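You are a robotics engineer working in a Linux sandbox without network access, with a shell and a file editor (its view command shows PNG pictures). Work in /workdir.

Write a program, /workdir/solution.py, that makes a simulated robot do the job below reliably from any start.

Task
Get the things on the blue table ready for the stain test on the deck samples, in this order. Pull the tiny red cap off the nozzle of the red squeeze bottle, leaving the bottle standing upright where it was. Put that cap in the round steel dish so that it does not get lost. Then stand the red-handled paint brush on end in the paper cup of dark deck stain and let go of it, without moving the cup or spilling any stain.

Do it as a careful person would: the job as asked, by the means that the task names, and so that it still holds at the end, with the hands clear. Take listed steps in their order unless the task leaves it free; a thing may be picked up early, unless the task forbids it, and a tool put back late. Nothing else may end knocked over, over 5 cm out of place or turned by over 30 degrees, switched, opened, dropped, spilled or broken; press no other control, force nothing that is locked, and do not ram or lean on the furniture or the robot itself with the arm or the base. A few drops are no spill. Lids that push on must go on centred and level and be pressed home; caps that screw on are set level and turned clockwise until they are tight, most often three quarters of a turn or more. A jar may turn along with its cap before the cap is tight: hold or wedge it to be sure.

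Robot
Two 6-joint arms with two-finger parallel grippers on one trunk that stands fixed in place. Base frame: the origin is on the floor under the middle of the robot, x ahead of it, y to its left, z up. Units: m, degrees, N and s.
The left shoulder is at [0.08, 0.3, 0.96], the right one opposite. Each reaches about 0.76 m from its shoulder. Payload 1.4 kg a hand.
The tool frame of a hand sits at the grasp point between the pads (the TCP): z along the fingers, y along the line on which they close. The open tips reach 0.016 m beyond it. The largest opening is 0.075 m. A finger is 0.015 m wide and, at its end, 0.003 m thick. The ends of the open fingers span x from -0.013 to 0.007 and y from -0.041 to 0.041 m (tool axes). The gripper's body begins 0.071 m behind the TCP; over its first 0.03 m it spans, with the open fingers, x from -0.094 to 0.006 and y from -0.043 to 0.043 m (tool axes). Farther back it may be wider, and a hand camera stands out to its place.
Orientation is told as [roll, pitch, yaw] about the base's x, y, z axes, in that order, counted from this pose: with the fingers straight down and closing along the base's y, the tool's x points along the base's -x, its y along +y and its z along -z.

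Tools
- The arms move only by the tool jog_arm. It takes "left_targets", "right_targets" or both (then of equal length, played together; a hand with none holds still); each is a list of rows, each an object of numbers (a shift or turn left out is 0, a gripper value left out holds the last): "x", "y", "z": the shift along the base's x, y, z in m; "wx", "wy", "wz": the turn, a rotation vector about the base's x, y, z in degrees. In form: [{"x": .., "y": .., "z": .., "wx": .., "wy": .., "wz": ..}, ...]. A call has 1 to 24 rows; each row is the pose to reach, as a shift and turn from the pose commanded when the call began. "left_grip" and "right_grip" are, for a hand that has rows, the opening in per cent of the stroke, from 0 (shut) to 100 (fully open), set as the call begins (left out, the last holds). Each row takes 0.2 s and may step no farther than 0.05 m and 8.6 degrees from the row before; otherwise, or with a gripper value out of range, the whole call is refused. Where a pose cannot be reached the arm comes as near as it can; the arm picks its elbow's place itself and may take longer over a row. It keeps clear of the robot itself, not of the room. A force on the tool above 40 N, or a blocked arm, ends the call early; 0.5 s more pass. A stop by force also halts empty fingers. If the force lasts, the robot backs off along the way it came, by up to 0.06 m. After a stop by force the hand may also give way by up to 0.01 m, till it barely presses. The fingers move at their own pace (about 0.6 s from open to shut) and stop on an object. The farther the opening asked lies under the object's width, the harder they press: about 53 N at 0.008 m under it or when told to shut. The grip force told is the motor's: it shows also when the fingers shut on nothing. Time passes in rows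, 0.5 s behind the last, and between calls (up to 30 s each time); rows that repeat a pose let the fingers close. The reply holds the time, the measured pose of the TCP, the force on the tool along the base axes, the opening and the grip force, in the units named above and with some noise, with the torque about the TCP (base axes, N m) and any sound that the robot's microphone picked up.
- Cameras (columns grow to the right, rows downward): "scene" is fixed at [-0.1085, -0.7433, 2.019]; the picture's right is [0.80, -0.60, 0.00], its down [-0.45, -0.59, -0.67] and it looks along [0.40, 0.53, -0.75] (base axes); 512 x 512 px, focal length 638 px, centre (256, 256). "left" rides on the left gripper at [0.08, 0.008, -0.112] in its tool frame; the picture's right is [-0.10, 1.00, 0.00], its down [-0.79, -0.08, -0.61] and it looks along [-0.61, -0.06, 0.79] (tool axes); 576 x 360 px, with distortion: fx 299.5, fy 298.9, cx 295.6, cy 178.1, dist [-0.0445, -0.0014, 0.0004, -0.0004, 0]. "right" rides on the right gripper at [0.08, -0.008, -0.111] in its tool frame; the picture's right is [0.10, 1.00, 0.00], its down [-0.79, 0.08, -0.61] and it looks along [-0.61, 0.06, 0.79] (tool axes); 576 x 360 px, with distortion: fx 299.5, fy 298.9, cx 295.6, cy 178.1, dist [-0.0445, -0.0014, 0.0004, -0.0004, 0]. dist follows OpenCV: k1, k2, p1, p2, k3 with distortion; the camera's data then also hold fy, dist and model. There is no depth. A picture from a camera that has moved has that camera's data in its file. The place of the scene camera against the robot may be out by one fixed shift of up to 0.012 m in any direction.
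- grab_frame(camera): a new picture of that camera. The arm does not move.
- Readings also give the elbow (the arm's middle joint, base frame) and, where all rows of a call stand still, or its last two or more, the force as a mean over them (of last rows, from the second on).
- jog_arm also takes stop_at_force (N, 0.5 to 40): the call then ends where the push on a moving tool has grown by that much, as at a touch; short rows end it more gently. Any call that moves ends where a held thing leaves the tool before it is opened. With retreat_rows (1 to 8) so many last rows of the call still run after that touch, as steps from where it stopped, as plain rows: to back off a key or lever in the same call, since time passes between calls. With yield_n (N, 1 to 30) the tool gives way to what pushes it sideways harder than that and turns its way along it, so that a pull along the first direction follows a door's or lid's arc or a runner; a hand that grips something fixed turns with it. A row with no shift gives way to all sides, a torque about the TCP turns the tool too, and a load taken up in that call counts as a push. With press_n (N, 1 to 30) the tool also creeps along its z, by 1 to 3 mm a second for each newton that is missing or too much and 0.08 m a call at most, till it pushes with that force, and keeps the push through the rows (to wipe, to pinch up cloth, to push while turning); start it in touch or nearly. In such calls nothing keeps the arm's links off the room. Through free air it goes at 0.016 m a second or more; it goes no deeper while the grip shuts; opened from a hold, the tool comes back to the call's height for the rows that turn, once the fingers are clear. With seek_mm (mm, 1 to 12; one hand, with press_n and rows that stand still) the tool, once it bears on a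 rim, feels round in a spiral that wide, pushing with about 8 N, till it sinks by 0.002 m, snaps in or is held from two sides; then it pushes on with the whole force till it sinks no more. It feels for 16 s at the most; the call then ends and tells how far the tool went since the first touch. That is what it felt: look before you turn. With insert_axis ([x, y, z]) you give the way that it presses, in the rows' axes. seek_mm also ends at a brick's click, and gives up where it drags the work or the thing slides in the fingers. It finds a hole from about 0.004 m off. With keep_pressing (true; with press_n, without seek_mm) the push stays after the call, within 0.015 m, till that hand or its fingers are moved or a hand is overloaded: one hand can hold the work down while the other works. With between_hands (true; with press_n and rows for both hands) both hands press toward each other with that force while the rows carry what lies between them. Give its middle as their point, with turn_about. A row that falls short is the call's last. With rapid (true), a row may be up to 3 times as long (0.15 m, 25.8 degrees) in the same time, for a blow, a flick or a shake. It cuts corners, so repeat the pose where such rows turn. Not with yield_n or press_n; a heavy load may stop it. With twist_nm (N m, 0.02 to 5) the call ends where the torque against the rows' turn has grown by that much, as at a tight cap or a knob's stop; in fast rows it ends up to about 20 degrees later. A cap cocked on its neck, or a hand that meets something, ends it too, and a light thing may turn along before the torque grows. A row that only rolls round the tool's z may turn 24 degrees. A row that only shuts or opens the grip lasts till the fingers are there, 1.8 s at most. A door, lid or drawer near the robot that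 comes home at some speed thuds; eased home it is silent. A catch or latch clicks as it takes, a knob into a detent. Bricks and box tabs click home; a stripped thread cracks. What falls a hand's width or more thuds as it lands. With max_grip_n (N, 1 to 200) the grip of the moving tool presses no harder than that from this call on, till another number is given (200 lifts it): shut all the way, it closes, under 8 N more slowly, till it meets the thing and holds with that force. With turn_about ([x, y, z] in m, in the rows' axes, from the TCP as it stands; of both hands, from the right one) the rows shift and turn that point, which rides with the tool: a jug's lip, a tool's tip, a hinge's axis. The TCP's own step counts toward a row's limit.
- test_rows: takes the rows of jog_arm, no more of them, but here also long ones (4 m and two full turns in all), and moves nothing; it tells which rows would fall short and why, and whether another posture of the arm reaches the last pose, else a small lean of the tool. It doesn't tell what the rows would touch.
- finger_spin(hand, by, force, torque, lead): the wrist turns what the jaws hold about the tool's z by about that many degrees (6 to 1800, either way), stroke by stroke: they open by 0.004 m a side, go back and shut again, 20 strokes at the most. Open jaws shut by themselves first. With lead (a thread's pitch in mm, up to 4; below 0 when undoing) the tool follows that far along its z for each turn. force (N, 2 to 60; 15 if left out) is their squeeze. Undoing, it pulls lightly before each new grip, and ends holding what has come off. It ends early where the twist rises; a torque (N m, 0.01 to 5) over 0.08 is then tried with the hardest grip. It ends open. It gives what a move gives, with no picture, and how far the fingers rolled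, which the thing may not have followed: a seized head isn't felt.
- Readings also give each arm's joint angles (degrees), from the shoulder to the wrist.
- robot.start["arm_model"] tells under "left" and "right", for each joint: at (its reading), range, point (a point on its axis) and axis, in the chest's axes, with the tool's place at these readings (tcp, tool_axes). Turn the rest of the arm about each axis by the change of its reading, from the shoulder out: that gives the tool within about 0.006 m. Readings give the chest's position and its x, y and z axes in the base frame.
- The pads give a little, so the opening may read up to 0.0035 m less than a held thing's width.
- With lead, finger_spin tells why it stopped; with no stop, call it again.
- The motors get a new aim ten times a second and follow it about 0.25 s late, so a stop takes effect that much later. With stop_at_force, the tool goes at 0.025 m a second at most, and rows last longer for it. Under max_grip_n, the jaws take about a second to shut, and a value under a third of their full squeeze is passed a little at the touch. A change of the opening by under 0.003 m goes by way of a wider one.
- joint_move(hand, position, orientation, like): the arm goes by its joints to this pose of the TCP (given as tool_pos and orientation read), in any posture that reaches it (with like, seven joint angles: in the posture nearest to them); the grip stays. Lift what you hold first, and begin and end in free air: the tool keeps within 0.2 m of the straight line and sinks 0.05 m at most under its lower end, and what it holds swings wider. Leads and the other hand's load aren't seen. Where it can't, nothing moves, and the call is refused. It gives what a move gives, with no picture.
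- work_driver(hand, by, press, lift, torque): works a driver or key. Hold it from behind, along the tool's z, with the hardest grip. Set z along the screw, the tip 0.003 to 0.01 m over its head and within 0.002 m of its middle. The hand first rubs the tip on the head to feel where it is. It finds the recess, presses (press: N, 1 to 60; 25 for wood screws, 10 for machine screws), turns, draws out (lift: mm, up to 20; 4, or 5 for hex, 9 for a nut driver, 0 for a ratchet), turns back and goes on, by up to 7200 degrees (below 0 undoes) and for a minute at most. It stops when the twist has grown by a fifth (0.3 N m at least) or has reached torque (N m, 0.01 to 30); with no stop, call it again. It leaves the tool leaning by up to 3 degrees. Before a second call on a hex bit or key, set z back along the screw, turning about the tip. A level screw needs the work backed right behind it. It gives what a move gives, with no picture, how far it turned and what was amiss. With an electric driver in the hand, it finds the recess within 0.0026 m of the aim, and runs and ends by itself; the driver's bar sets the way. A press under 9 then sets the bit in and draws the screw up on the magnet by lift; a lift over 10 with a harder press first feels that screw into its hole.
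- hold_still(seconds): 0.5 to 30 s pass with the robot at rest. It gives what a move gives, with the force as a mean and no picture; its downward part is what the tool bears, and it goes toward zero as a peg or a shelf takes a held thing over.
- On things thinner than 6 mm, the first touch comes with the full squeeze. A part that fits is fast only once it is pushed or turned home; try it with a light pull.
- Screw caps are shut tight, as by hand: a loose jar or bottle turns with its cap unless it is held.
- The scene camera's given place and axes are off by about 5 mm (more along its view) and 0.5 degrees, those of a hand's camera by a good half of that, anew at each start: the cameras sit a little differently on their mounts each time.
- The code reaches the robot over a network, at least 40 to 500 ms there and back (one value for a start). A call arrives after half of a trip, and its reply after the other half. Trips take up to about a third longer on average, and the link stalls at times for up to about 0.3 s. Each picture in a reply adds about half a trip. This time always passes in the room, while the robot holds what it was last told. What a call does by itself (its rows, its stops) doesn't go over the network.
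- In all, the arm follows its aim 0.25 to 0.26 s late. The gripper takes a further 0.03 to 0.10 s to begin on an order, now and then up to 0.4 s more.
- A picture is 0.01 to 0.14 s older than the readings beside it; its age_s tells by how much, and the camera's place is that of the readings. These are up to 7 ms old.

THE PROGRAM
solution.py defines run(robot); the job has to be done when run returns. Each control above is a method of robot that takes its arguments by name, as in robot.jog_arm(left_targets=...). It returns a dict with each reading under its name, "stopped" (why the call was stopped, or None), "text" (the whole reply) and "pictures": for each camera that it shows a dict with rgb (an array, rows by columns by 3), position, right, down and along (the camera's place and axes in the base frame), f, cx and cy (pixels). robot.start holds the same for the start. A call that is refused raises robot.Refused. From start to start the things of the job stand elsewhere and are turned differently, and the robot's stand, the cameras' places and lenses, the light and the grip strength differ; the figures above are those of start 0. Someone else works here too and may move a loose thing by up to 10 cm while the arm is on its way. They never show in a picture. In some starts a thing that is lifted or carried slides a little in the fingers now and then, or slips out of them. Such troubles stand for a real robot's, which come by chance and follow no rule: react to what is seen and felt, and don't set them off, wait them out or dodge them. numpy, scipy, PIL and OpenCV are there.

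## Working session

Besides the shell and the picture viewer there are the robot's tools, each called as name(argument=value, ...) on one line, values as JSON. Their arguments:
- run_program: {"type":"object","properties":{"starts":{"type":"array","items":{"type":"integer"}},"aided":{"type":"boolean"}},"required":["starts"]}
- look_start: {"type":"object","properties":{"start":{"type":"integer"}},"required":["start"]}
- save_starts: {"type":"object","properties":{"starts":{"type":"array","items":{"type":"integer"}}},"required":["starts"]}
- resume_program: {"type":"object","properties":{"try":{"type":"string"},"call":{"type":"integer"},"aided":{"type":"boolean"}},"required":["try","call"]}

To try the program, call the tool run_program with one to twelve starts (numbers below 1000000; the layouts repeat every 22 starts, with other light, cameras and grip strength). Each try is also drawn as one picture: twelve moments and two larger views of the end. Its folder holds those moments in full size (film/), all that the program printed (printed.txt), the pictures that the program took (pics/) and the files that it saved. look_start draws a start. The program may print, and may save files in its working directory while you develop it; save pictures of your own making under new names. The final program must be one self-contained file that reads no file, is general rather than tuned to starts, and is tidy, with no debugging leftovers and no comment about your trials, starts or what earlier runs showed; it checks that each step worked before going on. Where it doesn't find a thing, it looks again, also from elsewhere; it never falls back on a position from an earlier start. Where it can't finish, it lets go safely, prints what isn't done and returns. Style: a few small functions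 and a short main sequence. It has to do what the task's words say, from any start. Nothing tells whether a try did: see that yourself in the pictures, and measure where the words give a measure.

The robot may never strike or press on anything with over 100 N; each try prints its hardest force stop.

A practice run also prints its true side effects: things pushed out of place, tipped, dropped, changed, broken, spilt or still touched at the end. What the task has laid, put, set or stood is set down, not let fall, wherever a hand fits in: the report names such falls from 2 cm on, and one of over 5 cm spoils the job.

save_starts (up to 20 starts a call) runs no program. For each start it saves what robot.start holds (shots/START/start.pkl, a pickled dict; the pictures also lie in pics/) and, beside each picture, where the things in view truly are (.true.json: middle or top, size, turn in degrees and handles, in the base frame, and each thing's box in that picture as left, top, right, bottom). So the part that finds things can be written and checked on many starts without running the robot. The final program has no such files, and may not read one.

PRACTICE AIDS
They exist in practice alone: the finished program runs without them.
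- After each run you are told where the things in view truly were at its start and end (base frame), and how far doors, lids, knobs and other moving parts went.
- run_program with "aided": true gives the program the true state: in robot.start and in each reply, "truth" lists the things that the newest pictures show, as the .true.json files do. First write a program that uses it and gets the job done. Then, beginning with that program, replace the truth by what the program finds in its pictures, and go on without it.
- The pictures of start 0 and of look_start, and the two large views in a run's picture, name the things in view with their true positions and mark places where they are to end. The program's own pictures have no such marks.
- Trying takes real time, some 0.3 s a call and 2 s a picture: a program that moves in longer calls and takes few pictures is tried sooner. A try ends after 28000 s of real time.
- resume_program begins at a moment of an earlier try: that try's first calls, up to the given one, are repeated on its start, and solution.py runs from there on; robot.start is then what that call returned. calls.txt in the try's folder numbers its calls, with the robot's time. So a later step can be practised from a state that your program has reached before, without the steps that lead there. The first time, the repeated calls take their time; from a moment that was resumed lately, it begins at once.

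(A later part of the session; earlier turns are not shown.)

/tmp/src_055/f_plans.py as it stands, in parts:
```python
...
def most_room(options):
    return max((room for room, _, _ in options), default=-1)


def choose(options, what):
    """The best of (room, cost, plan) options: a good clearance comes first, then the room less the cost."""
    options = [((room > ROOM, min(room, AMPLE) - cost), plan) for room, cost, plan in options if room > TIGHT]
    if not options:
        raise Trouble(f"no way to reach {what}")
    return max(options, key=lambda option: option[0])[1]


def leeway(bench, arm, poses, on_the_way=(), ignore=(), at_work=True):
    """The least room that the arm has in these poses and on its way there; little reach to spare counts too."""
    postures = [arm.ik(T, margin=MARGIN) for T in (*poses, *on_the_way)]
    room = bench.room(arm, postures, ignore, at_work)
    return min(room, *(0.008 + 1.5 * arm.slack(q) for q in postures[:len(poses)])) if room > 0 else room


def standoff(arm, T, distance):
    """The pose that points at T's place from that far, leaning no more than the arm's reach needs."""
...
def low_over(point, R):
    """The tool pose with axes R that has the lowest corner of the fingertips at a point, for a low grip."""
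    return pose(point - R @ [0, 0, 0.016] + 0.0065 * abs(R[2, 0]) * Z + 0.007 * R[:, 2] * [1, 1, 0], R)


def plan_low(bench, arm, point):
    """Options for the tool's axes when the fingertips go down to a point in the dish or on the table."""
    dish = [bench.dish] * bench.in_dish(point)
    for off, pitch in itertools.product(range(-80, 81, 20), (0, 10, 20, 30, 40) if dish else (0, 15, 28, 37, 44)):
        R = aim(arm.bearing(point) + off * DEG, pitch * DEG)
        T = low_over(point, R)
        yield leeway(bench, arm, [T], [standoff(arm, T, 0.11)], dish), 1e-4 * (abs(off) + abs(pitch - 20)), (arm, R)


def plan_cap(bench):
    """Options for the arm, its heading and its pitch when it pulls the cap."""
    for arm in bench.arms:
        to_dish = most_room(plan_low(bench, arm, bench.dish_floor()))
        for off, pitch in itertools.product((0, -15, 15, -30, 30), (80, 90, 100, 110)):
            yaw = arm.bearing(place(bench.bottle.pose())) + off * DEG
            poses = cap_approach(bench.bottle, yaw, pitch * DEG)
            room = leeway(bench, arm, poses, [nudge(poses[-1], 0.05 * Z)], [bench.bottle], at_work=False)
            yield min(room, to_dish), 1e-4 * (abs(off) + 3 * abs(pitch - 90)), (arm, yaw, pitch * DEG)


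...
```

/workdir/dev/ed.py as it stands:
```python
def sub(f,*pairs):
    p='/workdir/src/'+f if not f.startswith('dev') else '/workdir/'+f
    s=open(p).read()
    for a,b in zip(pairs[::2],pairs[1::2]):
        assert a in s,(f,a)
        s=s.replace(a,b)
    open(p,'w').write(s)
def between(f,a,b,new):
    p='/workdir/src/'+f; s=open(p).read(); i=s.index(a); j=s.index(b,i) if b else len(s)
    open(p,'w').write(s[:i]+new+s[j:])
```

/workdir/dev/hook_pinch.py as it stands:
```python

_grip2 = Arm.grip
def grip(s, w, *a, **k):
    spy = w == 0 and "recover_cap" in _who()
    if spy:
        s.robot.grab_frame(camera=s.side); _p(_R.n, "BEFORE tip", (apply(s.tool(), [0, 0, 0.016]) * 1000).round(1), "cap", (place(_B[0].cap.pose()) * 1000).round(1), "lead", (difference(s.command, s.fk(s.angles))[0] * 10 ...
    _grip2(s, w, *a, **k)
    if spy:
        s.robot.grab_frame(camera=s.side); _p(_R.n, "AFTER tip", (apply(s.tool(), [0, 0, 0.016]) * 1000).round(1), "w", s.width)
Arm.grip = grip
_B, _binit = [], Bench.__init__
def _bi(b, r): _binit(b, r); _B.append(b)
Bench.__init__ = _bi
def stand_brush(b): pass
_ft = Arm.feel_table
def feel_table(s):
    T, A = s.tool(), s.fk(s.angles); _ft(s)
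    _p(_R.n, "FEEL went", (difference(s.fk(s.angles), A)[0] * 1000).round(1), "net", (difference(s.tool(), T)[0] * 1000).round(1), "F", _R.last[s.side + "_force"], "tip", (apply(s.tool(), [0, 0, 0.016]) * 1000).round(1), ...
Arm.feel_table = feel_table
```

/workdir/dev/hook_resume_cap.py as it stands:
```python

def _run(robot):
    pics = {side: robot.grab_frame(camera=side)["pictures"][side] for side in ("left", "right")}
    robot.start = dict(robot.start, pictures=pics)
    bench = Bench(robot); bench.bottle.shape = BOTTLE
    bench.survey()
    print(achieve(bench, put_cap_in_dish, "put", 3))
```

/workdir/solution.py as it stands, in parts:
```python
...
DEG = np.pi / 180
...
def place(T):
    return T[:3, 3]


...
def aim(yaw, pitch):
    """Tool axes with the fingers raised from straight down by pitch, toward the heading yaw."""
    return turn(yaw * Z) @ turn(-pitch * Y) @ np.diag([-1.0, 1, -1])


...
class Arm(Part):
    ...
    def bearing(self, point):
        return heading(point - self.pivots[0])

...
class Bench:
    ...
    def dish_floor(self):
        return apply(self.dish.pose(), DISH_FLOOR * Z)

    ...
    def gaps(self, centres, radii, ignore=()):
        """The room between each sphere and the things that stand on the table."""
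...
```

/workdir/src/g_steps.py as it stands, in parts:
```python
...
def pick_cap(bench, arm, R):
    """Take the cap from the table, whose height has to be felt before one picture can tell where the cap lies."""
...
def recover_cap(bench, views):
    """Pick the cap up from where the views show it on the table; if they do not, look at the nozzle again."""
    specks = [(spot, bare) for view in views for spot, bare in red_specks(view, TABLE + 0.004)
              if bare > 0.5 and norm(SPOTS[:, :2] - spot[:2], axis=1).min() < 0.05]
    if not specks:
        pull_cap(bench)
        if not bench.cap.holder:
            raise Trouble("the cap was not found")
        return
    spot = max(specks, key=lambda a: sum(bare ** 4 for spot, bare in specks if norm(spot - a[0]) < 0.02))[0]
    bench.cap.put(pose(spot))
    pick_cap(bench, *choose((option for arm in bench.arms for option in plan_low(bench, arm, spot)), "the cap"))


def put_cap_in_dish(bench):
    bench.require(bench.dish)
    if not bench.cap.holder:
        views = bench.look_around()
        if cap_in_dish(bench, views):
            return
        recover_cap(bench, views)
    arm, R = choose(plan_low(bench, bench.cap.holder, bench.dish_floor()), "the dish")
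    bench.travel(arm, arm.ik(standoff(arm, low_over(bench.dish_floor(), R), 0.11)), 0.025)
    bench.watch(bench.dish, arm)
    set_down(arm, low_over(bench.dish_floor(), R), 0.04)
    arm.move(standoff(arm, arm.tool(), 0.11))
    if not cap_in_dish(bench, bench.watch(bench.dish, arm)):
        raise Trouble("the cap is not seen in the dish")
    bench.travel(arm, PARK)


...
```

run_program(starts=[0,1,4,6,7,8,11,14,15,17,18,19], aided=true)

```text
start 0: the program ran to its end; ended at 324 s after 196 calls; force stops 0; side effects: ketchup/cap was dropped, not set down; nozzle cap was let fall 20 cm into its place; picture: runs/060_start0/film.png
truly, at the start (base frame, m): red squeeze bottle middle [0.727, 0.015, 1.006], turned -180.0 degrees; steel parts dish middle [0.454, 0.183, 0.921], turned 121.0 degrees; paint brush middle [0.442, -0.085, 0.908], turned -28.0 degrees; stain cup top [0.634, -0.24, 0.905], turned 45.0 degrees
truly, at the end (base frame, m): red squeeze bottle middle [0.727, 0.015, 1.006], turned 180.0 degrees; steel parts dish middle [0.454, 0.183, 0.921], turned 121.0 degrees; paint brush middle [0.442, -0.085, 0.908], turned -28.0 degrees
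truly, parts that move: drill direction switch slides from 0 (shut) to 6 (open) mm: 0 at the start, 0 to 0 on the way, 0 at the end; drill clutch ring turns from 0 (shut) to 330 (open) degrees: 210 at the start, 210 to 210 on the way, 210 at the end; drill trigger slides from 0 (shut) to 8 (open) mm: -0 at the start, -0 to -0 on the way, -0 at the end; drill chuck turns from 0 (shut) to 360 (open) degrees: 0 at the start, 0 to 0 on the way, 0 at the end
practice drop at [0.58 0.08 1.13]
at call 57: Could not yet put the cap in the dish: the cap slipped out of the fingers.
at call 83: Could not yet put the cap in the dish: the cap is not where the left hand looks for it.
at call 110: Could not yet put the cap in the dish: the cap is not where the left hand looks for it.
at call 137: Could not yet put the cap in the dish: the cap is not where the left hand looks for it.
at call 164: Could not yet put the cap in the dish: the cap is not where the left hand looks for it.
at call 193: Could not yet put the cap in the dish: the cap is not where the left hand looks for it.
Not done: put the cap in the dish, stand the brush in the cup.

start 1: the program ran to its end; ended at 112 s after 65 calls; force stops 0; side effects: ketchup/cap was dropped, not set down; nozzle cap was let fall 19 cm into its place; picture: runs/060_start1/film.png
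truly, at the start (base frame, m): red squeeze bottle middle [0.579, 0.17, 1.006], turned -95.0 degrees; nozzle cap middle [0.579, 0.17, 1.119], turned -95.0 degrees; steel parts dish middle [0.37, 0.238, 0.921], turned -93.0 degrees; paint brush middle [0.447, 0.004, 0.908], turned -38.0 degrees; cup of deck stain middle [0.518, -0.217, 0.956], turned -170.0 degrees
truly, at the end (base frame, m): red squeeze bottle middle [0.579, 0.17, 1.006], turned -95.0 degrees; steel parts dish middle [0.37, 0.238, 0.921], turned -93.0 degrees; paint brush middle [0.447, 0.004, 0.908], turned -38.0 degrees; stain cup top [0.518, -0.217, 0.905], turned -170.0 degrees
truly, parts that move: drill chuck turns from 0 (shut) to 360 (open) degrees: 0 at the start, 0 to 0 on the way, 0 at the end; drill clutch ring turns from 0 (shut) to 330 (open) degrees: 210 at the start, 210 to 210 on the way, 210 at the end; drill direction switch slides from 0 (shut) to 6 (open) mm: 0 at the start, 0 to 0 on the way, 0 at the end; drill trigger slides from 0 (shut) to 8 (open) mm: -0 at the start, -0 to -0 on the way, -0 at the end
practice drop at [0.42 0.2  1.12]
at call 47: Could not yet put the cap in the dish: the cap slipped out of the fingers.
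All done.

start 4: the program ran to its end; ended at 136 s after 94 calls; force stops 0; side effects: none; picture: runs/060_start4/film.png
truly, at the start (base frame, m): red squeeze bottle middle [0.723, 0.073, 1.006], turned 103.0 degrees; nozzle cap middle [0.723, 0.073, 1.119], turned 103.0 degrees; steel parts dish middle [0.381, 0.248, 0.921], turned -48.0 degrees; paint brush middle [0.4, -0.124, 0.908], turned -97.0 degrees; stain cup top [0.669, -0.198, 0.905], turned -17.0 degrees
truly, at the end (base frame, m): red squeeze bottle middle [0.723, 0.073, 0.995]; nozzle cap middle [0.382, 0.249, 0.918], turned -81.0 degrees; steel parts dish middle [0.381, 0.248, 0.921], turned -48.0 degrees; paint brush middle [0.4, -0.124, 0.908], turned -97.0 degrees; stain cup top [0.669, -0.198, 0.905], turned -17.0 degrees
truly, parts that move: drill direction switch slides from 0 (shut) to 6 (open) mm: 0 at the start, 0 to 0 on the way, 0 at the end; drill clutch ring turns from 0 (shut) to 330 (open) degrees: 210 at the start, 210 to 210 on the way, 210 at the end; drill trigger slides from 0 (shut) to 8 (open) mm: -0 at the start, -0 to -0 on the way, -0 at the end; drill chuck turns from 0 (shut) to 360 (open) degrees: 0 at the start, 0 to 0 on the way, 0 at the end
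practice drop at [0.57 0.12 1.13]
at call 52: Could not yet put the cap in the dish: the cap slipped out of the fingers.
All done.

start 6: the program ran to its end; ended at 164 s after 120 calls; force stops 0; side effects: none; picture: runs/060_start6/film.png
truly, at the start (base frame, m): red squeeze bottle middle [0.747, -0.036, 1.006], turned -109.0 degrees; nozzle cap middle [0.747, -0.036, 1.119], turned -109.0 degrees; steel parts dish middle [0.471, 0.036, 0.921], turned -150.0 degrees; paint brush middle [0.431, -0.15, 0.908], turned -159.0 degrees; stain cup top [0.564, -0.356, 0.905], turned -120.0 degrees; cup of deck stain middle [0.564, -0.356, 0.956], turned -120.0 degrees
truly, at the end (base frame, m): red squeeze bottle middle [0.747, -0.036, 1.006], turned -109.0 degrees; nozzle cap middle [0.466, 0.034, 0.92], turned -90.0 degrees; steel parts dish middle [0.471, 0.036, 0.921], turned -150.0 degrees; paint brush middle [0.431, -0.15, 0.908], turned -159.0 degrees; stain cup top [0.564, -0.356, 0.905], turned -120.0 degrees
truly, parts that move: drill direction switch slides from 0 (shut) to 6 (open) mm: 0 at the start, 0 to 0 on the way, 0 at the end; drill trigger slides from 0 (shut) to 8 (open) mm: -0 at the start, -0 to -0 on the way, -0 at the end; drill clutch ring turns from 0 (shut) to 330 (open) degrees: 210 at the start, 210 to 210 on the way, 210 at the end; drill chuck turns from 0 (shut) to 360 (open) degrees: 0 at the start, 0 to 0 on the way, 0 at the end
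practice drop at [ 0.59 -0.09  1.13]
at call 53: Could not yet put the cap in the dish: the cap slipped out of the fingers.
All done.

start 7: the program ran to its end; ended at 246 s after 156 calls; force stops 0; side effects: ketchup/cap was dropped, not set down; nozzle cap was let fall 20 cm into its place; picture: runs/060_start7/film.png
truly, at the start (base frame, m): red squeeze bottle middle [0.698, 0.028, 1.006], turned 141.0 degrees; nozzle cap middle [0.698, 0.028, 1.119], turned 141.0 degrees; steel parts dish middle [0.392, 0.229, 0.921], turned 80.0 degrees; paint brush middle [0.468, -0.124, 0.908], turned -33.0 degrees; cup of deck stain middle [0.565, -0.3, 0.956], turned 87.0 degrees
truly, at the end (base frame, m): red squeeze bottle middle [0.698, 0.028, 0.995]; steel parts dish middle [0.392, 0.229, 0.921], turned 80.0 degrees; paint brush middle [0.468, -0.124, 0.908], turned -33.0 degrees; stain cup top [0.565, -0.3, 0.905], turned 87.0 degrees
truly, parts that move: drill direction switch slides from 0 (shut) to 6 (open) mm: 0 at the start, 0 to 0 on the way, 0 at the end; drill clutch ring turns from 0 (shut) to 330 (open) degrees: 210 at the start, 210 to 210 on the way, 210 at the end; drill trigger slides from 0 (shut) to 8 (open) mm: -0 at the start, -0 to -0 on the way, -0 at the end; drill chuck turns from 0 (shut) to 360 (open) degrees: 0 at the start, 0 to 0 on the way, 0 at the end
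practice drop at [0.54 0.1  1.13]
at call 50: Could not yet put the cap in the dish: the cap slipped out of the fingers.
at call 72: Could not yet put the cap in the dish: the cap is not where the left hand looks for it.
at call 94: Could not yet put the cap in the dish: the cap is not where the left hand looks for it.
at call 116: Could not yet put the cap in the dish: the cap is not where the left hand looks for it.
at call 140: Could not yet put the cap in the dish: the cap was not found.
at call 156: Could not yet put the cap in the dish: no way to reach the cap.
Not done: put the cap in the dish, stand the brush in the cup.

start 8: the program ran to its end; ended at 262 s after 162 calls; force stops 0; side effects: ketchup/cap was dropped, not set down; nozzle cap was let fall 22 cm into its place; picture: runs/060_start8/film.png
truly, at the start (base frame, m): red squeeze bottle middle [0.679, 0.071, 1.006], turned -134.0 degrees; nozzle cap middle [0.679, 0.071, 1.119], turned -134.0 degrees; steel parts dish middle [0.433, 0.167, 0.921], turned -10.0 degrees; paint brush middle [0.494, -0.077, 0.908], turned -151.0 degrees; cup of deck stain middle [0.56, -0.338, 0.956], turned 126.0 degrees
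truly, at the end (base frame, m): red squeeze bottle middle [0.679, 0.071, 1.006], turned -134.0 degrees; steel parts dish middle [0.433, 0.167, 0.921], turned -10.0 degrees; paint brush middle [0.494, -0.077, 0.908], turned -151.0 degrees; stain cup top [0.56, -0.338, 0.905], turned 126.0 degrees
truly, parts that move: drill chuck turns from 0 (shut) to 360 (open) degrees: 0 at the start, 0 to 0 on the way, 0 at the end; drill clutch ring turns from 0 (shut) to 330 (open) degrees: 210 at the start, 210 to 210 on the way, 210 at the end; drill direction switch slides from 0 (shut) to 6 (open) mm: 0 at the start, 0 to 0 on the way, 0 at the end; drill trigger slides from 0 (shut) to 8 (open) mm: -0 at the start, -0 to -0 on the way, -0 at the end
practice drop at [0.53 0.13 1.13]
at call 50: Could not yet put the cap in the dish: the cap slipped out of the fingers.
at call 72: Could not yet put the cap in the dish: the cap is not where the left hand looks for it.
at call 94: Could not yet put the cap in the dish: the cap is not where the left hand looks for it.
at call 116: Could not yet put the cap in the dish: the cap is not where the left hand looks for it.
at call 138: Could not yet put the cap in the dish: the cap is not where the left hand looks for it.
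at call 160: Could not yet put the cap in the dish: the cap is not where the left hand looks for it.
Not done: put the cap in the dish, stand the brush in the cup.

start 11: the program ran to its end; ended at 157 s after 119 calls; force stops 0; side effects: none; picture: runs/060_start11/film.png
truly, at the start (base frame, m): red squeeze bottle middle [0.801, 0.212, 1.006], turned -88.0 degrees; nozzle cap middle [0.801, 0.212, 1.119], turned -88.0 degrees; steel parts dish middle [0.42, 0.071, 0.921], turned -146.0 degrees; paint brush middle [0.508, -0.166, 0.908], turned -144.0 degrees; stain cup top [0.697, -0.241, 0.905], turned -149.0 degrees; cup of deck stain middle [0.697, -0.241, 0.956], turned -149.0 degrees
truly, at the end (base frame, m): red squeeze bottle middle [0.801, 0.212, 1.006], turned -88.0 degrees; nozzle cap middle [0.416, 0.074, 0.918], turned -124.0 degrees; steel parts dish middle [0.42, 0.071, 0.921], turned -146.0 degrees; paint brush middle [0.508, -0.166, 0.908], turned -144.0 degrees; stain cup top [0.697, -0.241, 0.905], turned -149.0 degrees
truly, parts that move: drill chuck turns from 0 (shut) to 360 (open) degrees: 0 at the start, 0 to 0 on the way, 0 at the end; drill clutch ring turns from 0 (shut) to 330 (open) degrees: 210 at the start, 210 to 210 on the way, 210 at the end; drill direction switch slides from 0 (shut) to 6 (open) mm: 0 at the start, 0 to 0 on the way, 0 at the end
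practice drop at [0.63 0.24 1.12]
at call 56: Could not yet put the cap in the dish: the cap slipped out of the fingers.
All done.

start 14: the program ran to its end; ended at 169 s after 95 calls; force stops 0; side effects: none; picture: runs/060_start14/film.png
truly, at the start (base frame, m): red squeeze bottle middle [0.652, -0.12, 1.006], turned 26.0 degrees; steel parts dish middle [0.417, 0.129, 0.921], turned -141.0 degrees; paint brush middle [0.512, -0.285, 0.908], turned 24.0 degrees; cup of deck stain middle [0.582, -0.429, 0.956], turned -145.0 degrees
truly, at the end (base frame, m): red squeeze bottle middle [0.652, -0.12, 1.006], turned 26.0 degrees; nozzle cap middle [0.42, 0.131, 0.918], turned 111.0 degrees; steel parts dish middle [0.417, 0.129, 0.921], turned -141.0 degrees; paint brush middle [0.512, -0.285, 0.908], turned 24.0 degrees; stain cup top [0.582, -0.429, 0.905], turned -145.0 degrees
truly, parts that move: drill direction switch slides from 0 (shut) to 6 (open) mm: 0 at the start, 0 to 0 on the way, 0 at the end; drill trigger slides from 0 (shut) to 8 (open) mm: -0 at the start, -0 to -0 on the way, -0 at the end; drill clutch ring turns from 0 (shut) to 330 (open) degrees: 210 at the start, 210 to 210 on the way, 210 at the end; drill chuck turns from 0 (shut) to 360 (open) degrees: 0 at the start, 0 to 0 on the way, 0 at the end
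practice drop at [ 0.49 -0.17  1.13]
at call 51: Could not yet put the cap in the dish: the cap slipped out of the fingers.
All done.

start 15: the program ran to its end; ended at 154 s after 93 calls; force stops 0; side effects: none; picture: runs/060_start15/film.png
truly, at the start (base frame, m): red squeeze bottle middle [0.673, 0.089, 1.006], turned 10.0 degrees; nozzle cap middle [0.673, 0.089, 1.119], turned 10.0 degrees; steel parts dish middle [0.388, 0.155, 0.921], turned -145.0 degrees; paint brush middle [0.393, -0.118, 0.908], turned 70.0 degrees
truly, at the end (base frame, m): red squeeze bottle middle [0.673, 0.089, 1.006], turned 10.0 degrees; nozzle cap middle [0.393, 0.155, 0.918], turned 75.0 degrees; steel parts dish middle [0.388, 0.155, 0.921], turned -145.0 degrees; paint brush middle [0.393, -0.118, 0.908], turned 70.0 degrees
truly, parts that move: drill chuck turns from 0 (shut) to 360 (open) degrees: 0 at the start, 0 to 0 on the way, 0 at the end; drill clutch ring turns from 0 (shut) to 330 (open) degrees: 210 at the start, 210 to 210 on the way, 210 at the end; drill direction switch slides from 0 (shut) to 6 (open) mm: 0 at the start, 0 to 0 on the way, 0 at the end; drill trigger slides from 0 (shut) to 8 (open) mm: -0 at the start, -0 to -0 on the way, -0 at the end
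practice drop at [0.5  0.14 1.13]
at call 49: Could not yet put the cap in the dish: the cap slipped out of the fingers.
All done.

start 17: the program ran to its end; ended at 242 s after 161 calls; force stops 0; side effects: ketchup/cap on the floor; ketchup/cap was dropped, not set down; picture: runs/060_start17/film.png
truly, at the start (base frame, m): red squeeze bottle middle [0.659, 0.153, 1.006], turned 84.0 degrees; nozzle cap middle [0.659, 0.153, 1.119], turned 84.0 degrees; steel parts dish middle [0.484, 0.243, 0.921], turned 171.0 degrees; paint brush middle [0.363, -0.18, 0.908], turned 73.0 degrees; stain cup top [0.598, -0.227, 0.905], turned -161.0 degrees; cup of deck stain middle [0.598, -0.227, 0.956], turned -161.0 degrees
truly, at the end (base frame, m): red squeeze bottle middle [0.659, 0.153, 1.006], turned 84.0 degrees; steel parts dish middle [0.484, 0.243, 0.921], turned 171.0 degrees; paint brush middle [0.363, -0.18, 0.908], turned 73.0 degrees; stain cup top [0.598, -0.227, 0.905], turned -161.0 degrees
truly, parts that move: drill chuck turns from 0 (shut) to 360 (open) degrees: 0 at the start, 0 to 0 on the way, 0 at the end; drill clutch ring turns from 0 (shut) to 330 (open) degrees: 210 at the start, 210 to 210 on the way, 210 at the end; drill direction switch slides from 0 (shut) to 6 (open) mm: 0 at the start, 0 to 0 on the way, 0 at the end; drill trigger slides from 0 (shut) to 8 (open) mm: -0 at the start, -0 to -0 on the way, -0 at the end
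practice drop at [0.5  0.19 1.13]
at call 49: Could not yet put the cap in the dish: the cap slipped out of the fingers.
at call 73: Could not yet put the cap in the dish: the cap was not found.
at call 95: Could not yet put the cap in the dish: the cap was not found.
at call 117: Could not yet put the cap in the dish: the cap was not found.
at call 139: Could not yet put the cap in the dish: the cap was not found.
at call 161: Could not yet put the cap in the dish: the cap was not found.
Not done: put the cap in the dish, stand the brush in the cup.

start 18: the program ran to its end; ended at 140 s after 100 calls; force stops 0; side effects: none; picture: runs/060_start18/film.png
truly, at the start (base frame, m): red squeeze bottle middle [0.659, 0.111, 1.006], turned -74.0 degrees; nozzle cap middle [0.659, 0.111, 1.119], turned -74.0 degrees; steel parts dish middle [0.364, 0.124, 0.921], turned 97.0 degrees; paint brush middle [0.426, -0.161, 0.908], turned -163.0 degrees; stain cup top [0.641, -0.239, 0.905], turned 68.0 degrees
truly, at the end (base frame, m): red squeeze bottle middle [0.659, 0.111, 1.006], turned -74.0 degrees; nozzle cap middle [0.429, 0.081, 0.92], turned -152.0 degrees; steel parts dish middle [0.427, 0.084, 0.921], turned 102.0 degrees; paint brush middle [0.426, -0.161, 0.908], turned -163.0 degrees
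truly, parts that move: drill chuck turns from 0 (shut) to 360 (open) degrees: 0 at the start, 0 to 0 on the way, 0 at the end; drill clutch ring turns from 0 (shut) to 330 (open) degrees: 210 at the start, 210 to 210 on the way, 210 at the end; drill trigger slides from 0 (shut) to 8 (open) mm: -0 at the start, -0 to -0 on the way, -0 at the end; drill direction switch slides from 0 (shut) to 6 (open) mm: 0 at the start, 0 to 0 on the way, 0 at the end
practice drop at [0.5  0.17 1.12]
at call 51: Could not yet put the cap in the dish: the cap slipped out of the fingers.
at call 87: Could not yet put the cap in the dish: the dish has been moved.
All done.

start 19: the program ran to its end; ended at 116 s after 71 calls; force stops 0; side effects: ketchup/cap was dropped, not set down; nozzle cap was let fall 19 cm into its place; picture: runs/060_start19/film.png
truly, at the start (base frame, m): red squeeze bottle middle [0.636, 0.189, 1.006], turned 141.0 degrees; nozzle cap middle [0.636, 0.189, 1.119], turned 141.0 degrees; steel parts dish middle [0.444, 0.233, 0.921], turned -34.0 degrees; paint brush middle [0.492, 0.008, 0.908], turned 164.0 degrees; stain cup top [0.66, -0.172, 0.905], turned -3.0 degrees
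truly, at the end (base frame, m): red squeeze bottle middle [0.636, 0.189, 1.006], turned 141.0 degrees; steel parts dish middle [0.444, 0.233, 0.921], turned -34.0 degrees; paint brush middle [0.492, 0.008, 0.908], turned 164.0 degrees
truly, parts that move: drill chuck turns from 0 (shut) to 360 (open) degrees: 0 at the start, 0 to 0 on the way, 0 at the end; drill clutch ring turns from 0 (shut) to 330 (open) degrees: 210 at the start, 210 to 210 on the way, 210 at the end; drill direction switch slides from 0 (shut) to 6 (open) mm: 0 at the start, 0 to 0 on the way, 0 at the end; drill trigger slides from 0 (shut) to 8 (open) mm: -0 at the start, -0 to -0 on the way, -0 at the end
practice drop at [0.47 0.22 1.13]
at call 53: Could not yet put the cap in the dish: the cap slipped out of the fingers.
All done.
```

```bash
cd /workdir && for s in 0 7 8; do echo == $s; grep -E "specks|TROUBLE|FEEL" runs/060_start$s/trace.txt | cut -c1-230 | sed -n 1,22p; done; python3 - <<'E'
import cv2,numpy as np,glob
t=[]
for s in (0,7,8):
    d=f'runs/060_start{s}/'
    t.append(cv2.imread(sorted(glob.glob(d+'film/*.png'))[-1]))
print([x.shape for x in t])
cv2.imwrite('dev/s.png',np.hstack(t))
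E
```

```text
== 0
57 TROUBLE put_cap_in_dish/travel/follow/jog/jog the cap slipped out of the fingers
75 specks [([0.5232, 0.0907, 0.917], 1.0)]
75 specks []
75 specks [([1.2993, -0.821, 0.917], 0.33)]
75 specks [([1.3477, -0.8563, 0.917], 0.29)]
75 specks [([0.5134, 0.0868, 0.917], 1.0)]
75 specks [([0.5085, 0.077, 0.917], 1.0), ([0.858, 0.1699, 0.917], 0.29)]
75 specks [([0.5115, 0.0889, 0.917], 1.0)]
75 specks [([0.5307, 0.1007, 0.904], 1.0)]
75 specks []
75 specks [([1.3552, -0.8747, 0.904], 0.33)]
75 specks [([1.407, -0.9098, 0.904], 0.29)]
75 specks [([0.5284, 0.1018, 0.904], 1.0)]
75 specks [([0.5261, 0.095, 0.904], 1.0), ([0.8923, 0.1922, 0.904], 0.29)]
75 specks [([0.5301, 0.1052, 0.904], 1.0)]
79 specks [([0.5303, 0.0973, 0.904], 0.62), ([0.736, 0.0311, 0.904], 0.54)]
83 specks []
83 TROUBLE put_cap_in_dish/recover_cap/pick_cap/watch the cap is not where the left hand looks for it
102 specks [([0.5232, 0.0907, 0.917], 1.0)]
102 specks [([1.242, -0.2609, 0.917], 0.0)]
102 specks []
102 specks []
== 7
50 TROUBLE put_cap_in_dish/travel/follow/jog/jog the cap slipped out of the fingers
68 specks [([0.3965, 0.1526, 0.917], 0.96)]
68 specks [([0.6693, 0.057, 0.917], 0.5), ([1.1673, 0.3594, 0.917], 0.0)]
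68 specks []
68 specks [([1.3171, 0.0084, 0.917], 0.0)]
68 specks [([0.3808, 0.15, 0.917], 1.0)]
68 specks []
68 specks []
68 specks [([0.3844, 0.1666, 0.904], 0.96)]
68 specks [([0.6922, 0.0484, 0.904], 0.5), ([1.2135, 0.365, 0.904], 0.0)]
68 specks []
68 specks [([1.3754, -0.0035, 0.904], 0.0)]
68 specks []
68 specks []
68 specks []
72 specks []
72 TROUBLE put_cap_in_dish/recover_cap/pick_cap/watch the cap is not where the left hand looks for it
90 specks [([0.3963, 0.1528, 0.917], 0.96)]
90 specks []
90 specks []
90 specks [([1.319, 0.0112, 0.917], 0.0), ([1.327, -0.0162, 0.917], 0.0)]
90 specks [([0.3803, 0.1486, 0.917], 1.0)]
== 8
50 TROUBLE put_cap_in_dish/travel/follow/jog/jog the cap slipped out of the fingers
68 specks [([0.4979, 0.1315, 0.917], 0.75)]
68 specks []
68 specks []
68 specks [([1.0538, -0.1483, 0.917], 0.0)]
68 specks []
68 specks []
68 specks []
68 specks [([0.4942, 0.1427, 0.904], 0.75)]
68 specks []
68 specks []
68 specks [([1.0986, -0.1675, 0.904], 0.0)]
68 specks []
68 specks []
68 specks []
72 specks []
72 TROUBLE put_cap_in_dish/recover_cap/pick_cap/watch the cap is not where the left hand looks for it
90 specks [([0.4972, 0.1323, 0.917], 0.75)]
90 specks []
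90 specks []
90 specks [([1.0521, -0.1491, 0.917], 0.0)]
90 specks [([1.3932, -0.37, 0.917], 0.0), ([1.392, -0.3416, 0.917], 0.0)]
[(400, 640, 3), (400, 640, 3), (400, 640, 3)]
```

View /workdir/dev/s.png

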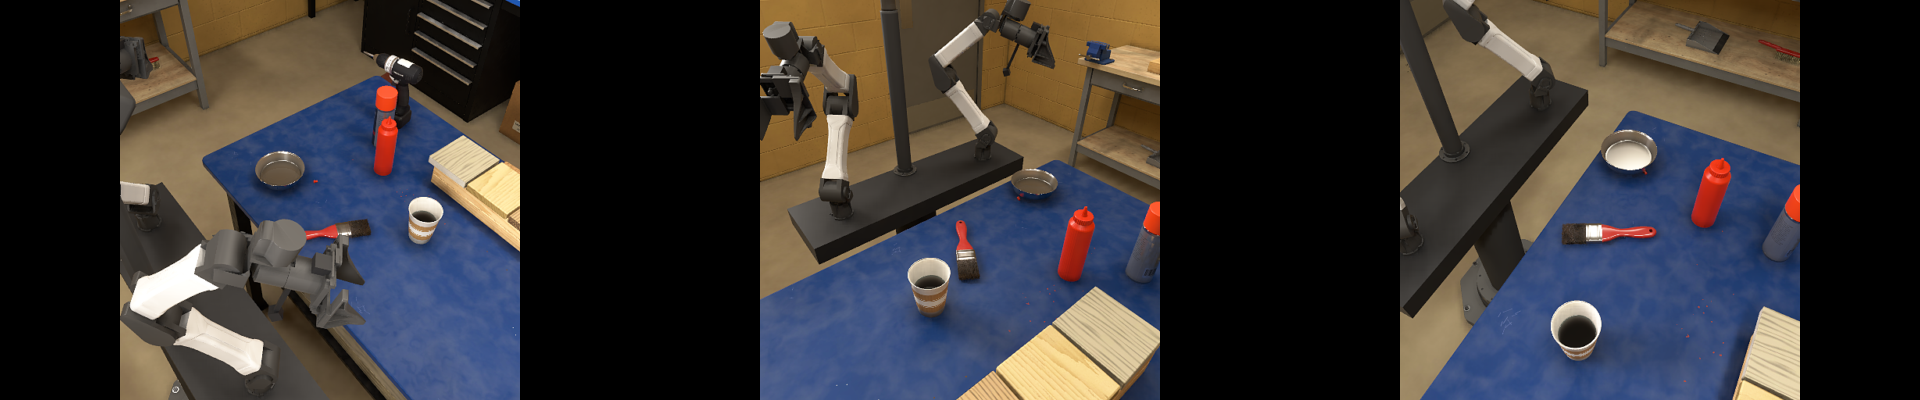

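```bash
cd /workdir && python3 - <<'E'
import sys; sys.path.insert(0,'dev')
from ed import *
between('f_plans.py','def plan_low(','def plan_cap(','''def plan_low(bench, arm, point, pitches, ignore=()):
    """Options for the tool's axes when the fingertips go down to a point that stays in the camera's sight."""
    for off, pitch in itertools.product(range(-80, 81, 20), pitches):
        R = aim(arm.bearing(point) + off * DEG, pitch * DEG)
        T = low_over(point, R)
        sight = bench.gaps(np.linspace(place(T @ arm.lens), point, 12), 0, ignore).min()
        room = leeway(bench, arm, [T], [standoff(arm, T, 0.11)], ignore)
        yield min(room, sight), 1e-4 * (abs(off) + abs(pitch - 20)), (arm, R)


def plan_dish(bench, arm):
    return plan_low(bench, arm, bench.dish_floor(), (0, 10, 20, 30, 40), [bench.dish])


''')
sub('f_plans.py','most_room(plan_low(bench, arm, bench.dish_floor()))','most_room(plan_dish(bench, arm))')
sub('g_steps.py','choose(plan_low(bench, bench.cap.holder, bench.dish_floor()), "the dish")','choose(plan_dish(bench, bench.cap.holder), "the dish")',
'''    pick_cap(bench, *choose((option for arm in bench.arms for option in plan_low(bench, arm, spot)), "the cap"))
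''','''    options = [option for arm in bench.arms for option in plan_low(bench, arm, spot, (0, 15, 28, 37, 44))]
    pick_cap(bench, *choose(options, "the cap"))
''')
E
grep -n "plan_low\|in_dish(" src/*.py dev/tsim.py; sh dev/build.sh; cat dev/hook_pinch.py dev/hook_resume_cap.py >> solution.py; for s in 0 7 8; do grep -n "" runs/060_start$s/calls.txt | sed -n 55,78p | tr '\n' ';' | cut -c1-900; echo; done; for s in 4 6 11 14 15 18; do echo == $s; grep -E "FEEL|BEFORE|AFTER|TROUBLE" runs/060_start$s/trace.txt | cut -c1-150; done
```

```text
src/e_bench.py:37:    def in_dish(self, point):
src/f_plans.py:47:def plan_low(bench, arm, point, pitches, ignore=()):
src/f_plans.py:58:    return plan_low(bench, arm, bench.dish_floor(), (0, 10, 20, 30, 40), [bench.dish])
src/g_steps.py:120:def cap_in_dish(bench, views):
src/g_steps.py:121:    return any(bench.in_dish(spot) for view in views for spot, _ in red_specks(view, bench.dish_floor()[2]))
src/g_steps.py:156:    options = [option for arm in bench.arms for option in plan_low(bench, arm, spot, (0, 15, 28, 37, 44))]
src/g_steps.py:160:def put_cap_in_dish(bench):
src/g_steps.py:164:        if cap_in_dish(bench, views):
src/g_steps.py:172:    if not cap_in_dish(bench, bench.watch(bench.dish, arm)):
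1298 solution.py
55:55 82.9 s jog_arm;56:56 85.4 s jog_arm;57:57 86.4 s jog_arm;58:58 88.3 s jog_arm;59:59 93.0 s jog_arm;60:60 93.2 s grab_frame;61:61 93.7 s grab_frame;62:62 97.2 s jog_arm;63:63 97.4 s grab_frame;64:64 99.5 s jog_arm;65:65 99.8 s grab_frame;66:66 102.3 s jog_arm;67:67 102.5 s grab_frame;68:68 106.5 s jog_arm;69:69 109.8 s jog_arm;70:70 110.0 s grab_frame;71:71 112.1 s jog_arm;72:72 112.3 s grab_frame;73:73 114.8 s jog_arm;74:74 115.0 s grab_frame;75:75 118.9 s jog_arm;76:76 121.7 s jog_arm;77:77 126.1 s jog_arm;78:78 126.3 s grab_frame;

55:55 85.3 s jog_arm;56:56 85.4 s grab_frame;57:57 87.3 s jog_arm;58:58 87.5 s grab_frame;59:59 89.8 s jog_arm;60:60 90.0 s grab_frame;61:61 93.5 s jog_arm;62:62 96.8 s jog_arm;63:63 96.9 s grab_frame;64:64 98.8 s jog_arm;65:65 99.0 s grab_frame;66:66 101.3 s jog_arm;67:67 101.4 s grab_frame;68:68 105.2 s jog_arm;69:69 107.8 s jog_arm;70:70 111.0 s jog_arm;71:71 111.2 s grab_frame;72:72 111.4 s grab_frame;73:73 112.9 s jog_arm;74:74 116.2 s jog_arm;75:75 116.3 s grab_frame;76:76 116.6 s grab_frame;77:77 120.0 s jog_arm;78:78 120.1 s grab_frame;

55:55 83.0 s jog_arm;56:56 83.1 s grab_frame;57:57 85.1 s jog_arm;58:58 85.2 s grab_frame;59:59 87.5 s jog_arm;60:60 87.6 s grab_frame;61:61 91.3 s jog_arm;62:62 94.6 s jog_arm;63:63 94.7 s grab_frame;64:64 96.6 s jog_arm;65:65 96.8 s grab_frame;66:66 99.0 s jog_arm;67:67 99.2 s grab_frame;68:68 102.9 s jog_arm;69:69 105.7 s jog_arm;70:70 109.5 s jog_arm;71:71 109.7 s grab_frame;72:72 109.9 s grab_frame;73:73 111.6 s jog_arm;74:74 115.4 s jog_arm;75:75 115.5 s grab_frame;76:76 115.8 s grab_frame;77:77 119.1 s jog_arm;78:78 119.2 s grab_frame;

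== 4
52 TROUBLE put_cap_in_dish/travel/follow/jog/jog the cap slipped out of the fingers
78 FEEL went [ 10.9  -4.4 -30. ] net [ 11.1  -4.4 -34.5] F [3.4, -1.2, 6.8] tip [530.7 137.6 901.6] ght_grip_force: 0.0 | right_joint angles: [-38.8, 
81 BEFORE tip [530.7 138.3 901.4] cap [523.7 136.8 904. ] lead [-0.  -0.7  0.2] R [ 0.26 -0.09 -0.96]
83 AFTER tip [531.9 137.2 901.7] w 0.007
== 6
53 TROUBLE put_cap_in_dish/travel/follow/jog/jog the cap slipped out of the fingers
85 FEEL went [ 22.3   8.8 -18.7] net [ 23.    9.7 -26.6] F [-9.1, -2.6, 2.4] tip [596.4 -81.2 903.6] 48 | right_grip_force: 0.0 | right_joint angles: 
94 FEEL went [18.5  6.7 -6.7] net [19.2  7.5 -6. ] F [-11.8, -4.5, 2.4] tip [599.5 -79.5 903.6] 
102 FEEL went [ 8.7  3.4 -0.5] net [9.3 3.9 0.2] F [-3.1, 0.1, 5.8] tip [587.4 -84.7 903.4] 
105 BEFORE tip [587.3 -85.3 903.1] cap [586.1 -84.7 904. ] lead [0.1 0.5 0.3] R [ 0.54  0.21 -0.82]
107 AFTER tip [595.1 -83.2 903.5] w 0.0072
== 11
56 TROUBLE put_cap_in_dish/travel/follow/jog/jog the cap slipped out of the fingers
82 FEEL went [ 16.9  -1.5 -44.1] net [ 15.6  -1.1 -34.6] F [-3.5, 0.5, 3.1] tip [519.4 250.3 901.5] 0.075 | right_grip_force: 0.1 | right_joint angles
91 FEEL went [  9.7  -1.3 -12.3] net [  9.9  -1.2 -12.5] F [-1.6, -1.1, 5.6] tip [522.  253.  901.7] 
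100 FEEL went [10.4 -1.  -6.9] net [10.5 -0.8 -7.6] F [-0.7, -0.5, 5.1] tip [518.8 252.5 901.6] 
103 BEFORE tip [518.7 252.5 902. ] cap [513.4 251.8 904. ] lead [ 0.1 -0.  -0.4] R [ 0.27 -0.03 -0.96]
105 AFTER tip [520.7 252.3 901.6] w 0.0069
== 14
51 TROUBLE put_cap_in_dish/travel/follow/jog/jog the cap slipped out of the fingers
78 FEEL went [  9.2   3.5 -34.9] net [  9.1   3.6 -35. ] F [-1.3, -0.3, 4.6] tip [ 484.2 -171.   901.6] right_grip_force: 0.0 | right_joint angles: [1
81 BEFORE tip [ 484.6 -171.6  901.5] cap [ 481.2 -171.   904. ] lead [-0.4  0.6  0.1] R [ 0.25  0.08 -0.97]
83 AFTER tip [ 487.  -173.1  901.4] w 0.0082
== 15
49 TROUBLE put_cap_in_dish/travel/follow/jog/jog the cap slipped out of the fingers
76 FEEL went [  9.9  -3.6 -31.2] net [  9.9  -3.8 -35.4] F [3.1, -1.9, 6.3] tip [510.3 131.1 901.6] 9 | right_grip_force: 0.1 | right_joint angles: [-
79 BEFORE tip [510.9 131.4 901.7] cap [504.7 132.2 904. ] lead [-0.6 -0.3 -0.1] R [ 0.25 -0.09 -0.96]
81 AFTER tip [511.5 129.9 901.4] w 0.0073
== 18
51 TROUBLE put_cap_in_dish/travel/follow/jog/jog the cap slipped out of the fingers
78 FEEL went [  1.   -1.  -41.4] net [  0.   -0.8 -35.4] F [3.4, -0.6, 4.1] tip [445.1 187.6 900.1] ight_grip_force: 0.1 | right_joint angles: [-39.8,
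81 BEFORE tip [445.7 188.4 900.4] cap [444.1 190.9 904. ] lead [-0.6 -0.8 -0.3] R [ 0. -0. -1.]
83 AFTER tip [446.7 187.2 900.1] w 0.0072
87 TROUBLE put_cap_in_dish/watch the dish has been moved
```

resume_program(try="060_start0", call=75)

```text
start 0: the program ran to its end; ended at 236 s after 69 calls; force stops 0; side effects: ketchup/cap was dropped, not set down; nozzle cap was let fall 20 cm into its place; picture: runs/061_start0/film.png
truly, at the start (base frame, m): red squeeze bottle middle [0.727, 0.015, 1.006], turned -180.0 degrees; steel parts dish middle [0.454, 0.183, 0.921], turned 121.0 degrees; paint brush middle [0.442, -0.085, 0.908], turned -28.0 degrees; stain cup top [0.634, -0.24, 0.905], turned 45.0 degrees
truly, at the end (base frame, m): red squeeze bottle middle [0.727, 0.015, 1.006], turned 180.0 degrees; steel parts dish middle [0.454, 0.183, 0.921], turned 121.0 degrees; paint brush middle [0.442, -0.085, 0.908], turned -28.0 degrees; stain cup top [0.634, -0.24, 0.905], turned 45.0 degrees
truly, parts that move: drill clutch ring turns from 0 (shut) to 330 (open) degrees: 210 at the start, 210 to 210 on the way, 210 at the end; drill chuck turns from 0 (shut) to 360 (open) degrees: 0 at the start, 0 to 0 on the way, 0 at the end
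at call 37: Could not yet put: no way to reach the cap.
at call 53: Could not yet put: no way to reach the cap.
at call 69: Could not yet put: no way to reach the cap.
False
```

resume_program(try="060_start7", call=68)

```text
start 7: the program ran to its end; ended at 227 s after 75 calls; force stops 0; side effects: ketchup/cap was dropped, not set down; nozzle cap was let fall 20 cm into its place; picture: runs/062_start7/film.png
truly, at the start (base frame, m): red squeeze bottle middle [0.698, 0.028, 1.006], turned 141.0 degrees; nozzle cap middle [0.698, 0.028, 1.119], turned 141.0 degrees; steel parts dish middle [0.392, 0.229, 0.921], turned 80.0 degrees; paint brush middle [0.468, -0.124, 0.908], turned -33.0 degrees; cup of deck stain middle [0.565, -0.3, 0.956], turned 87.0 degrees
truly, at the end (base frame, m): red squeeze bottle middle [0.698, 0.028, 0.995]; steel parts dish middle [0.392, 0.229, 0.921], turned 80.0 degrees; paint brush middle [0.468, -0.124, 0.908], turned -33.0 degrees; stain cup top [0.565, -0.3, 0.905], turned 87.0 degrees
truly, parts that move: drill direction switch slides from 0 (shut) to 6 (open) mm: 0 at the start, 0 to 0 on the way, 0 at the end; drill clutch ring turns from 0 (shut) to 330 (open) degrees: 210 at the start, 210 to 210 on the way, 210 at the end; drill trigger slides from 0 (shut) to 8 (open) mm: -0 at the start, -0 to -0 on the way, -0 at the end; drill chuck turns from 0 (shut) to 360 (open) degrees: 0 at the start, 0 to 0 on the way, 0 at the end
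at call 43: Could not yet put: the cap was not found.
at call 59: Could not yet put: no way to reach the cap.
at call 75: Could not yet put: no way to reach the cap.
False
```

resume_program(try="060_start8", call=68)

```text
start 8: the program ran to its end; ended at 211 s after 69 calls; force stops 0; side effects: ketchup/cap was dropped, not set down; nozzle cap was let fall 22 cm into its place; picture: runs/063_start8/film.png
truly, at the start (base frame, m): red squeeze bottle middle [0.679, 0.071, 1.006], turned -134.0 degrees; nozzle cap middle [0.679, 0.071, 1.119], turned -134.0 degrees; steel parts dish middle [0.433, 0.167, 0.921], turned -10.0 degrees; paint brush middle [0.494, -0.077, 0.908], turned -151.0 degrees; cup of deck stain middle [0.56, -0.338, 0.956], turned 126.0 degrees
truly, at the end (base frame, m): red squeeze bottle middle [0.679, 0.071, 1.006], turned -134.0 degrees; steel parts dish middle [0.433, 0.167, 0.921], turned -10.0 degrees; paint brush middle [0.494, -0.077, 0.908], turned -151.0 degrees; stain cup top [0.56, -0.338, 0.905], turned 126.0 degrees
at call 37: Could not yet put: no way to reach the cap.
at call 53: Could not yet put: no way to reach the cap.
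at call 69: Could not yet put: no way to reach the cap.
False
```

```bash
cd /workdir && cat dev/tsim.py | head -70; cat dev/load.py
```

```text
# kinematic mock of the whole job: tsim.py SRC N_RANDOM
import sys,glob,multiprocessing as mp
src=sys.argv[1]
exec(open('/workdir/dev/load.py').read().replace('/workdir/src',src))
class Rb:
    class Refused(Exception): pass
    def __init__(s,k): s.start=start(k)
def over(a,q):
    p,x=a.joints(a.frames(q)); return (p[4]-p[0])@np.cross(x[1],Z)
def one(job):
    k,seed=job; rng=np.random.default_rng(seed*100+k); st=dict(over=1,high=0,room=1,rows=0,cap=0)
    b=Bench(Rb(k)); tr=truth(k)
    for t in b.things: t.put(tr.get(t.name,standing((.6,-.3))))
    for a in b.arms: a.angles=PARK.copy()
    def follow(s,postures,pace=.04):
        for u,v in zip([s.posture()]+postures,postures):
            way=np.linspace(u,v,8); st['rows']+=norm(place(s.fk(u))-place(s.fk(v)))
            st['over']=min(st['over'],*(over(s,q) for q in way))
            if s.load: n='high' if s.load is b.brush else 'cap'; st[n]=max(st[n],*(place(s.fk(q))[2] for q in way))
            if sys._getframe(1).f_code.co_name=='travel': st['room']=min(st['room'],b.room(s,way))
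        s.angles=postures[-1]-s.error
    def grip(s,w,f=0): s.width=w or (0.007 if f else 0.024)
    Arm.follow,Arm.grip,Arm.relax,Arm.calibrate,Arm.look=follow,grip,lambda s:0,lambda s:0,lambda s,**k:None
    SceneCamera.look=lambda s:None
    moved=[seed>0]
    def watch(s,thing,arm,**k):
        if thing is b.brush and moved[0]:
            watch.n=getattr(watch,'n',0)+1
            if watch.n==1+seed%2:
                moved[0]=False
                for _ in range(100):
                    ang=rng.uniform(0,7); T=nudge(thing.pose(),rng.uniform(.03,.1)*np.array([np.cos(ang),np.sin(ang),0]),rng.normal(0,.1)*Z,thing.middle())
                    pts=apply(T,np.linspace(0,.22,9)[:,None]*Z)
                    if b.gaps(pts,.03).min()>0.005 and pts[:,0].min()>.31: break
                thing.put(T); raise Trouble('moved')
        return [None,None]
    Bench.watch,Bench.refresh,Bench.locate=watch,lambda s:[],lambda *a:True
    g=globals(); g['nozzle_height']=lambda b,a:-place(a.tool())[2]; g['cap_in_dish']=lambda *a:True; g['brush_in_cup']=lambda *a:True
    msgs=[]; g['print']=lambda m:msgs.append(m)
    b.look_around()
    ok=all(achieve(b,s,'',3) for s in ((stand_brush,) if seed else (pull_cap,put_cap_in_dish,stand_brush))) and achieve(b,stand_clear,'',1)
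    del g['print']
    return k,seed,ok,{a:round(float(v),3) for a,v in st.items()},[m for m in msgs if 'moved' not in m]
jobs=[(k,s) for s in range(int(sys.argv[2])+1) for k in range(22) if k!=9]
with mp.Pool() as P: R=P.map(one,jobs,1)
for r in R:
    if not r[2] or r[4] or r[3]['over']<.06 or r[3]['room']<.012: print(r)
for n in R[0][3]: print(n,np.percentile([r[3][n] for r in R if r[3][n]],[0,10,50,90,100]))
print(sum(r[2] for r in R),len(R))
import pickle,json,glob,sys,os,time
for _f in sorted(glob.glob('/workdir/src/*.py')): exec(compile(open(_f).read(),_f,'exec'))
np.set_printoptions(precision=4,suppress=True,linewidth=170)
inv=np.linalg.inv
def start(s): return pickle.load(open(f'/workdir/shots/{s}/start.pkl','rb'))
def truth_of(t):
    o={}
    for x in t:
        n=x['name']; c=x.get('centre',x.get('top'))
        if n.startswith('red sq'): o['bottle']=standing(c)
        if n.startswith('steel'): o['dish']=standing(c)
        if n.startswith('paint b'): o['brush']=lying(c,x['yaw']*DEG)
        if n.startswith('cup') or n.startswith('stain cup'): o['cup']=standing(c)
    return o
def truth(s):
    o={}
    for k in (s%22+22,s%22):
        for f in glob.glob(f'/workdir/shots/{k}/pics/*.true.json'): o.update(truth_of(json.load(open(f))['things']))
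    return o
def pic(f):
    d=json.load(open(f[:-4]+'.json')); d['rgb']=cv2.imread(f)[:,:,::-1]; return d
def draw(view,items,z=1,crop=None):
    im=cv2.resize(view.rgb[:,:,::-1].clip(0,255).astype(np.uint8),None,fx=z,fy=z,interpolation=cv2.INTER_CUBIC); allp=[]
    for sh,T in items:
        p,n,l,c=outline(view,sh,T); uv=view.project(apply(T,p)); allp+=list(uv)
        for q in uv: cv2.circle(im,tuple(np.rint((q+.5)*z-.5).astype(int).tolist()),1 if z>1 else 0,(0,255,0),-1)
    if crop:
        c=(np.clip(np.min(allp,0),0,view.size)+np.clip(np.max(allp,0),0,view.size))/2*z
        im=cv2.getRectSubPix(im,crop,tuple(np.rint(c).tolist()))
    return im
def tile(ims,cols,out='/workdir/dev/s.jpg'):
    H=max(i.shape[0] for i in ims);W=max(i.shape[1] for i in ims); n=-(-len(ims)//cols)
    S=np.zeros((H*n,W*cols,3),np.uint8)
    for k,i in enumerate(ims): S[k//cols*H:k//cols*H+i.shape[0],k%cols*W:k%cols*W+i.shape[1]]=i
    cv2.imwrite(out,S)
```

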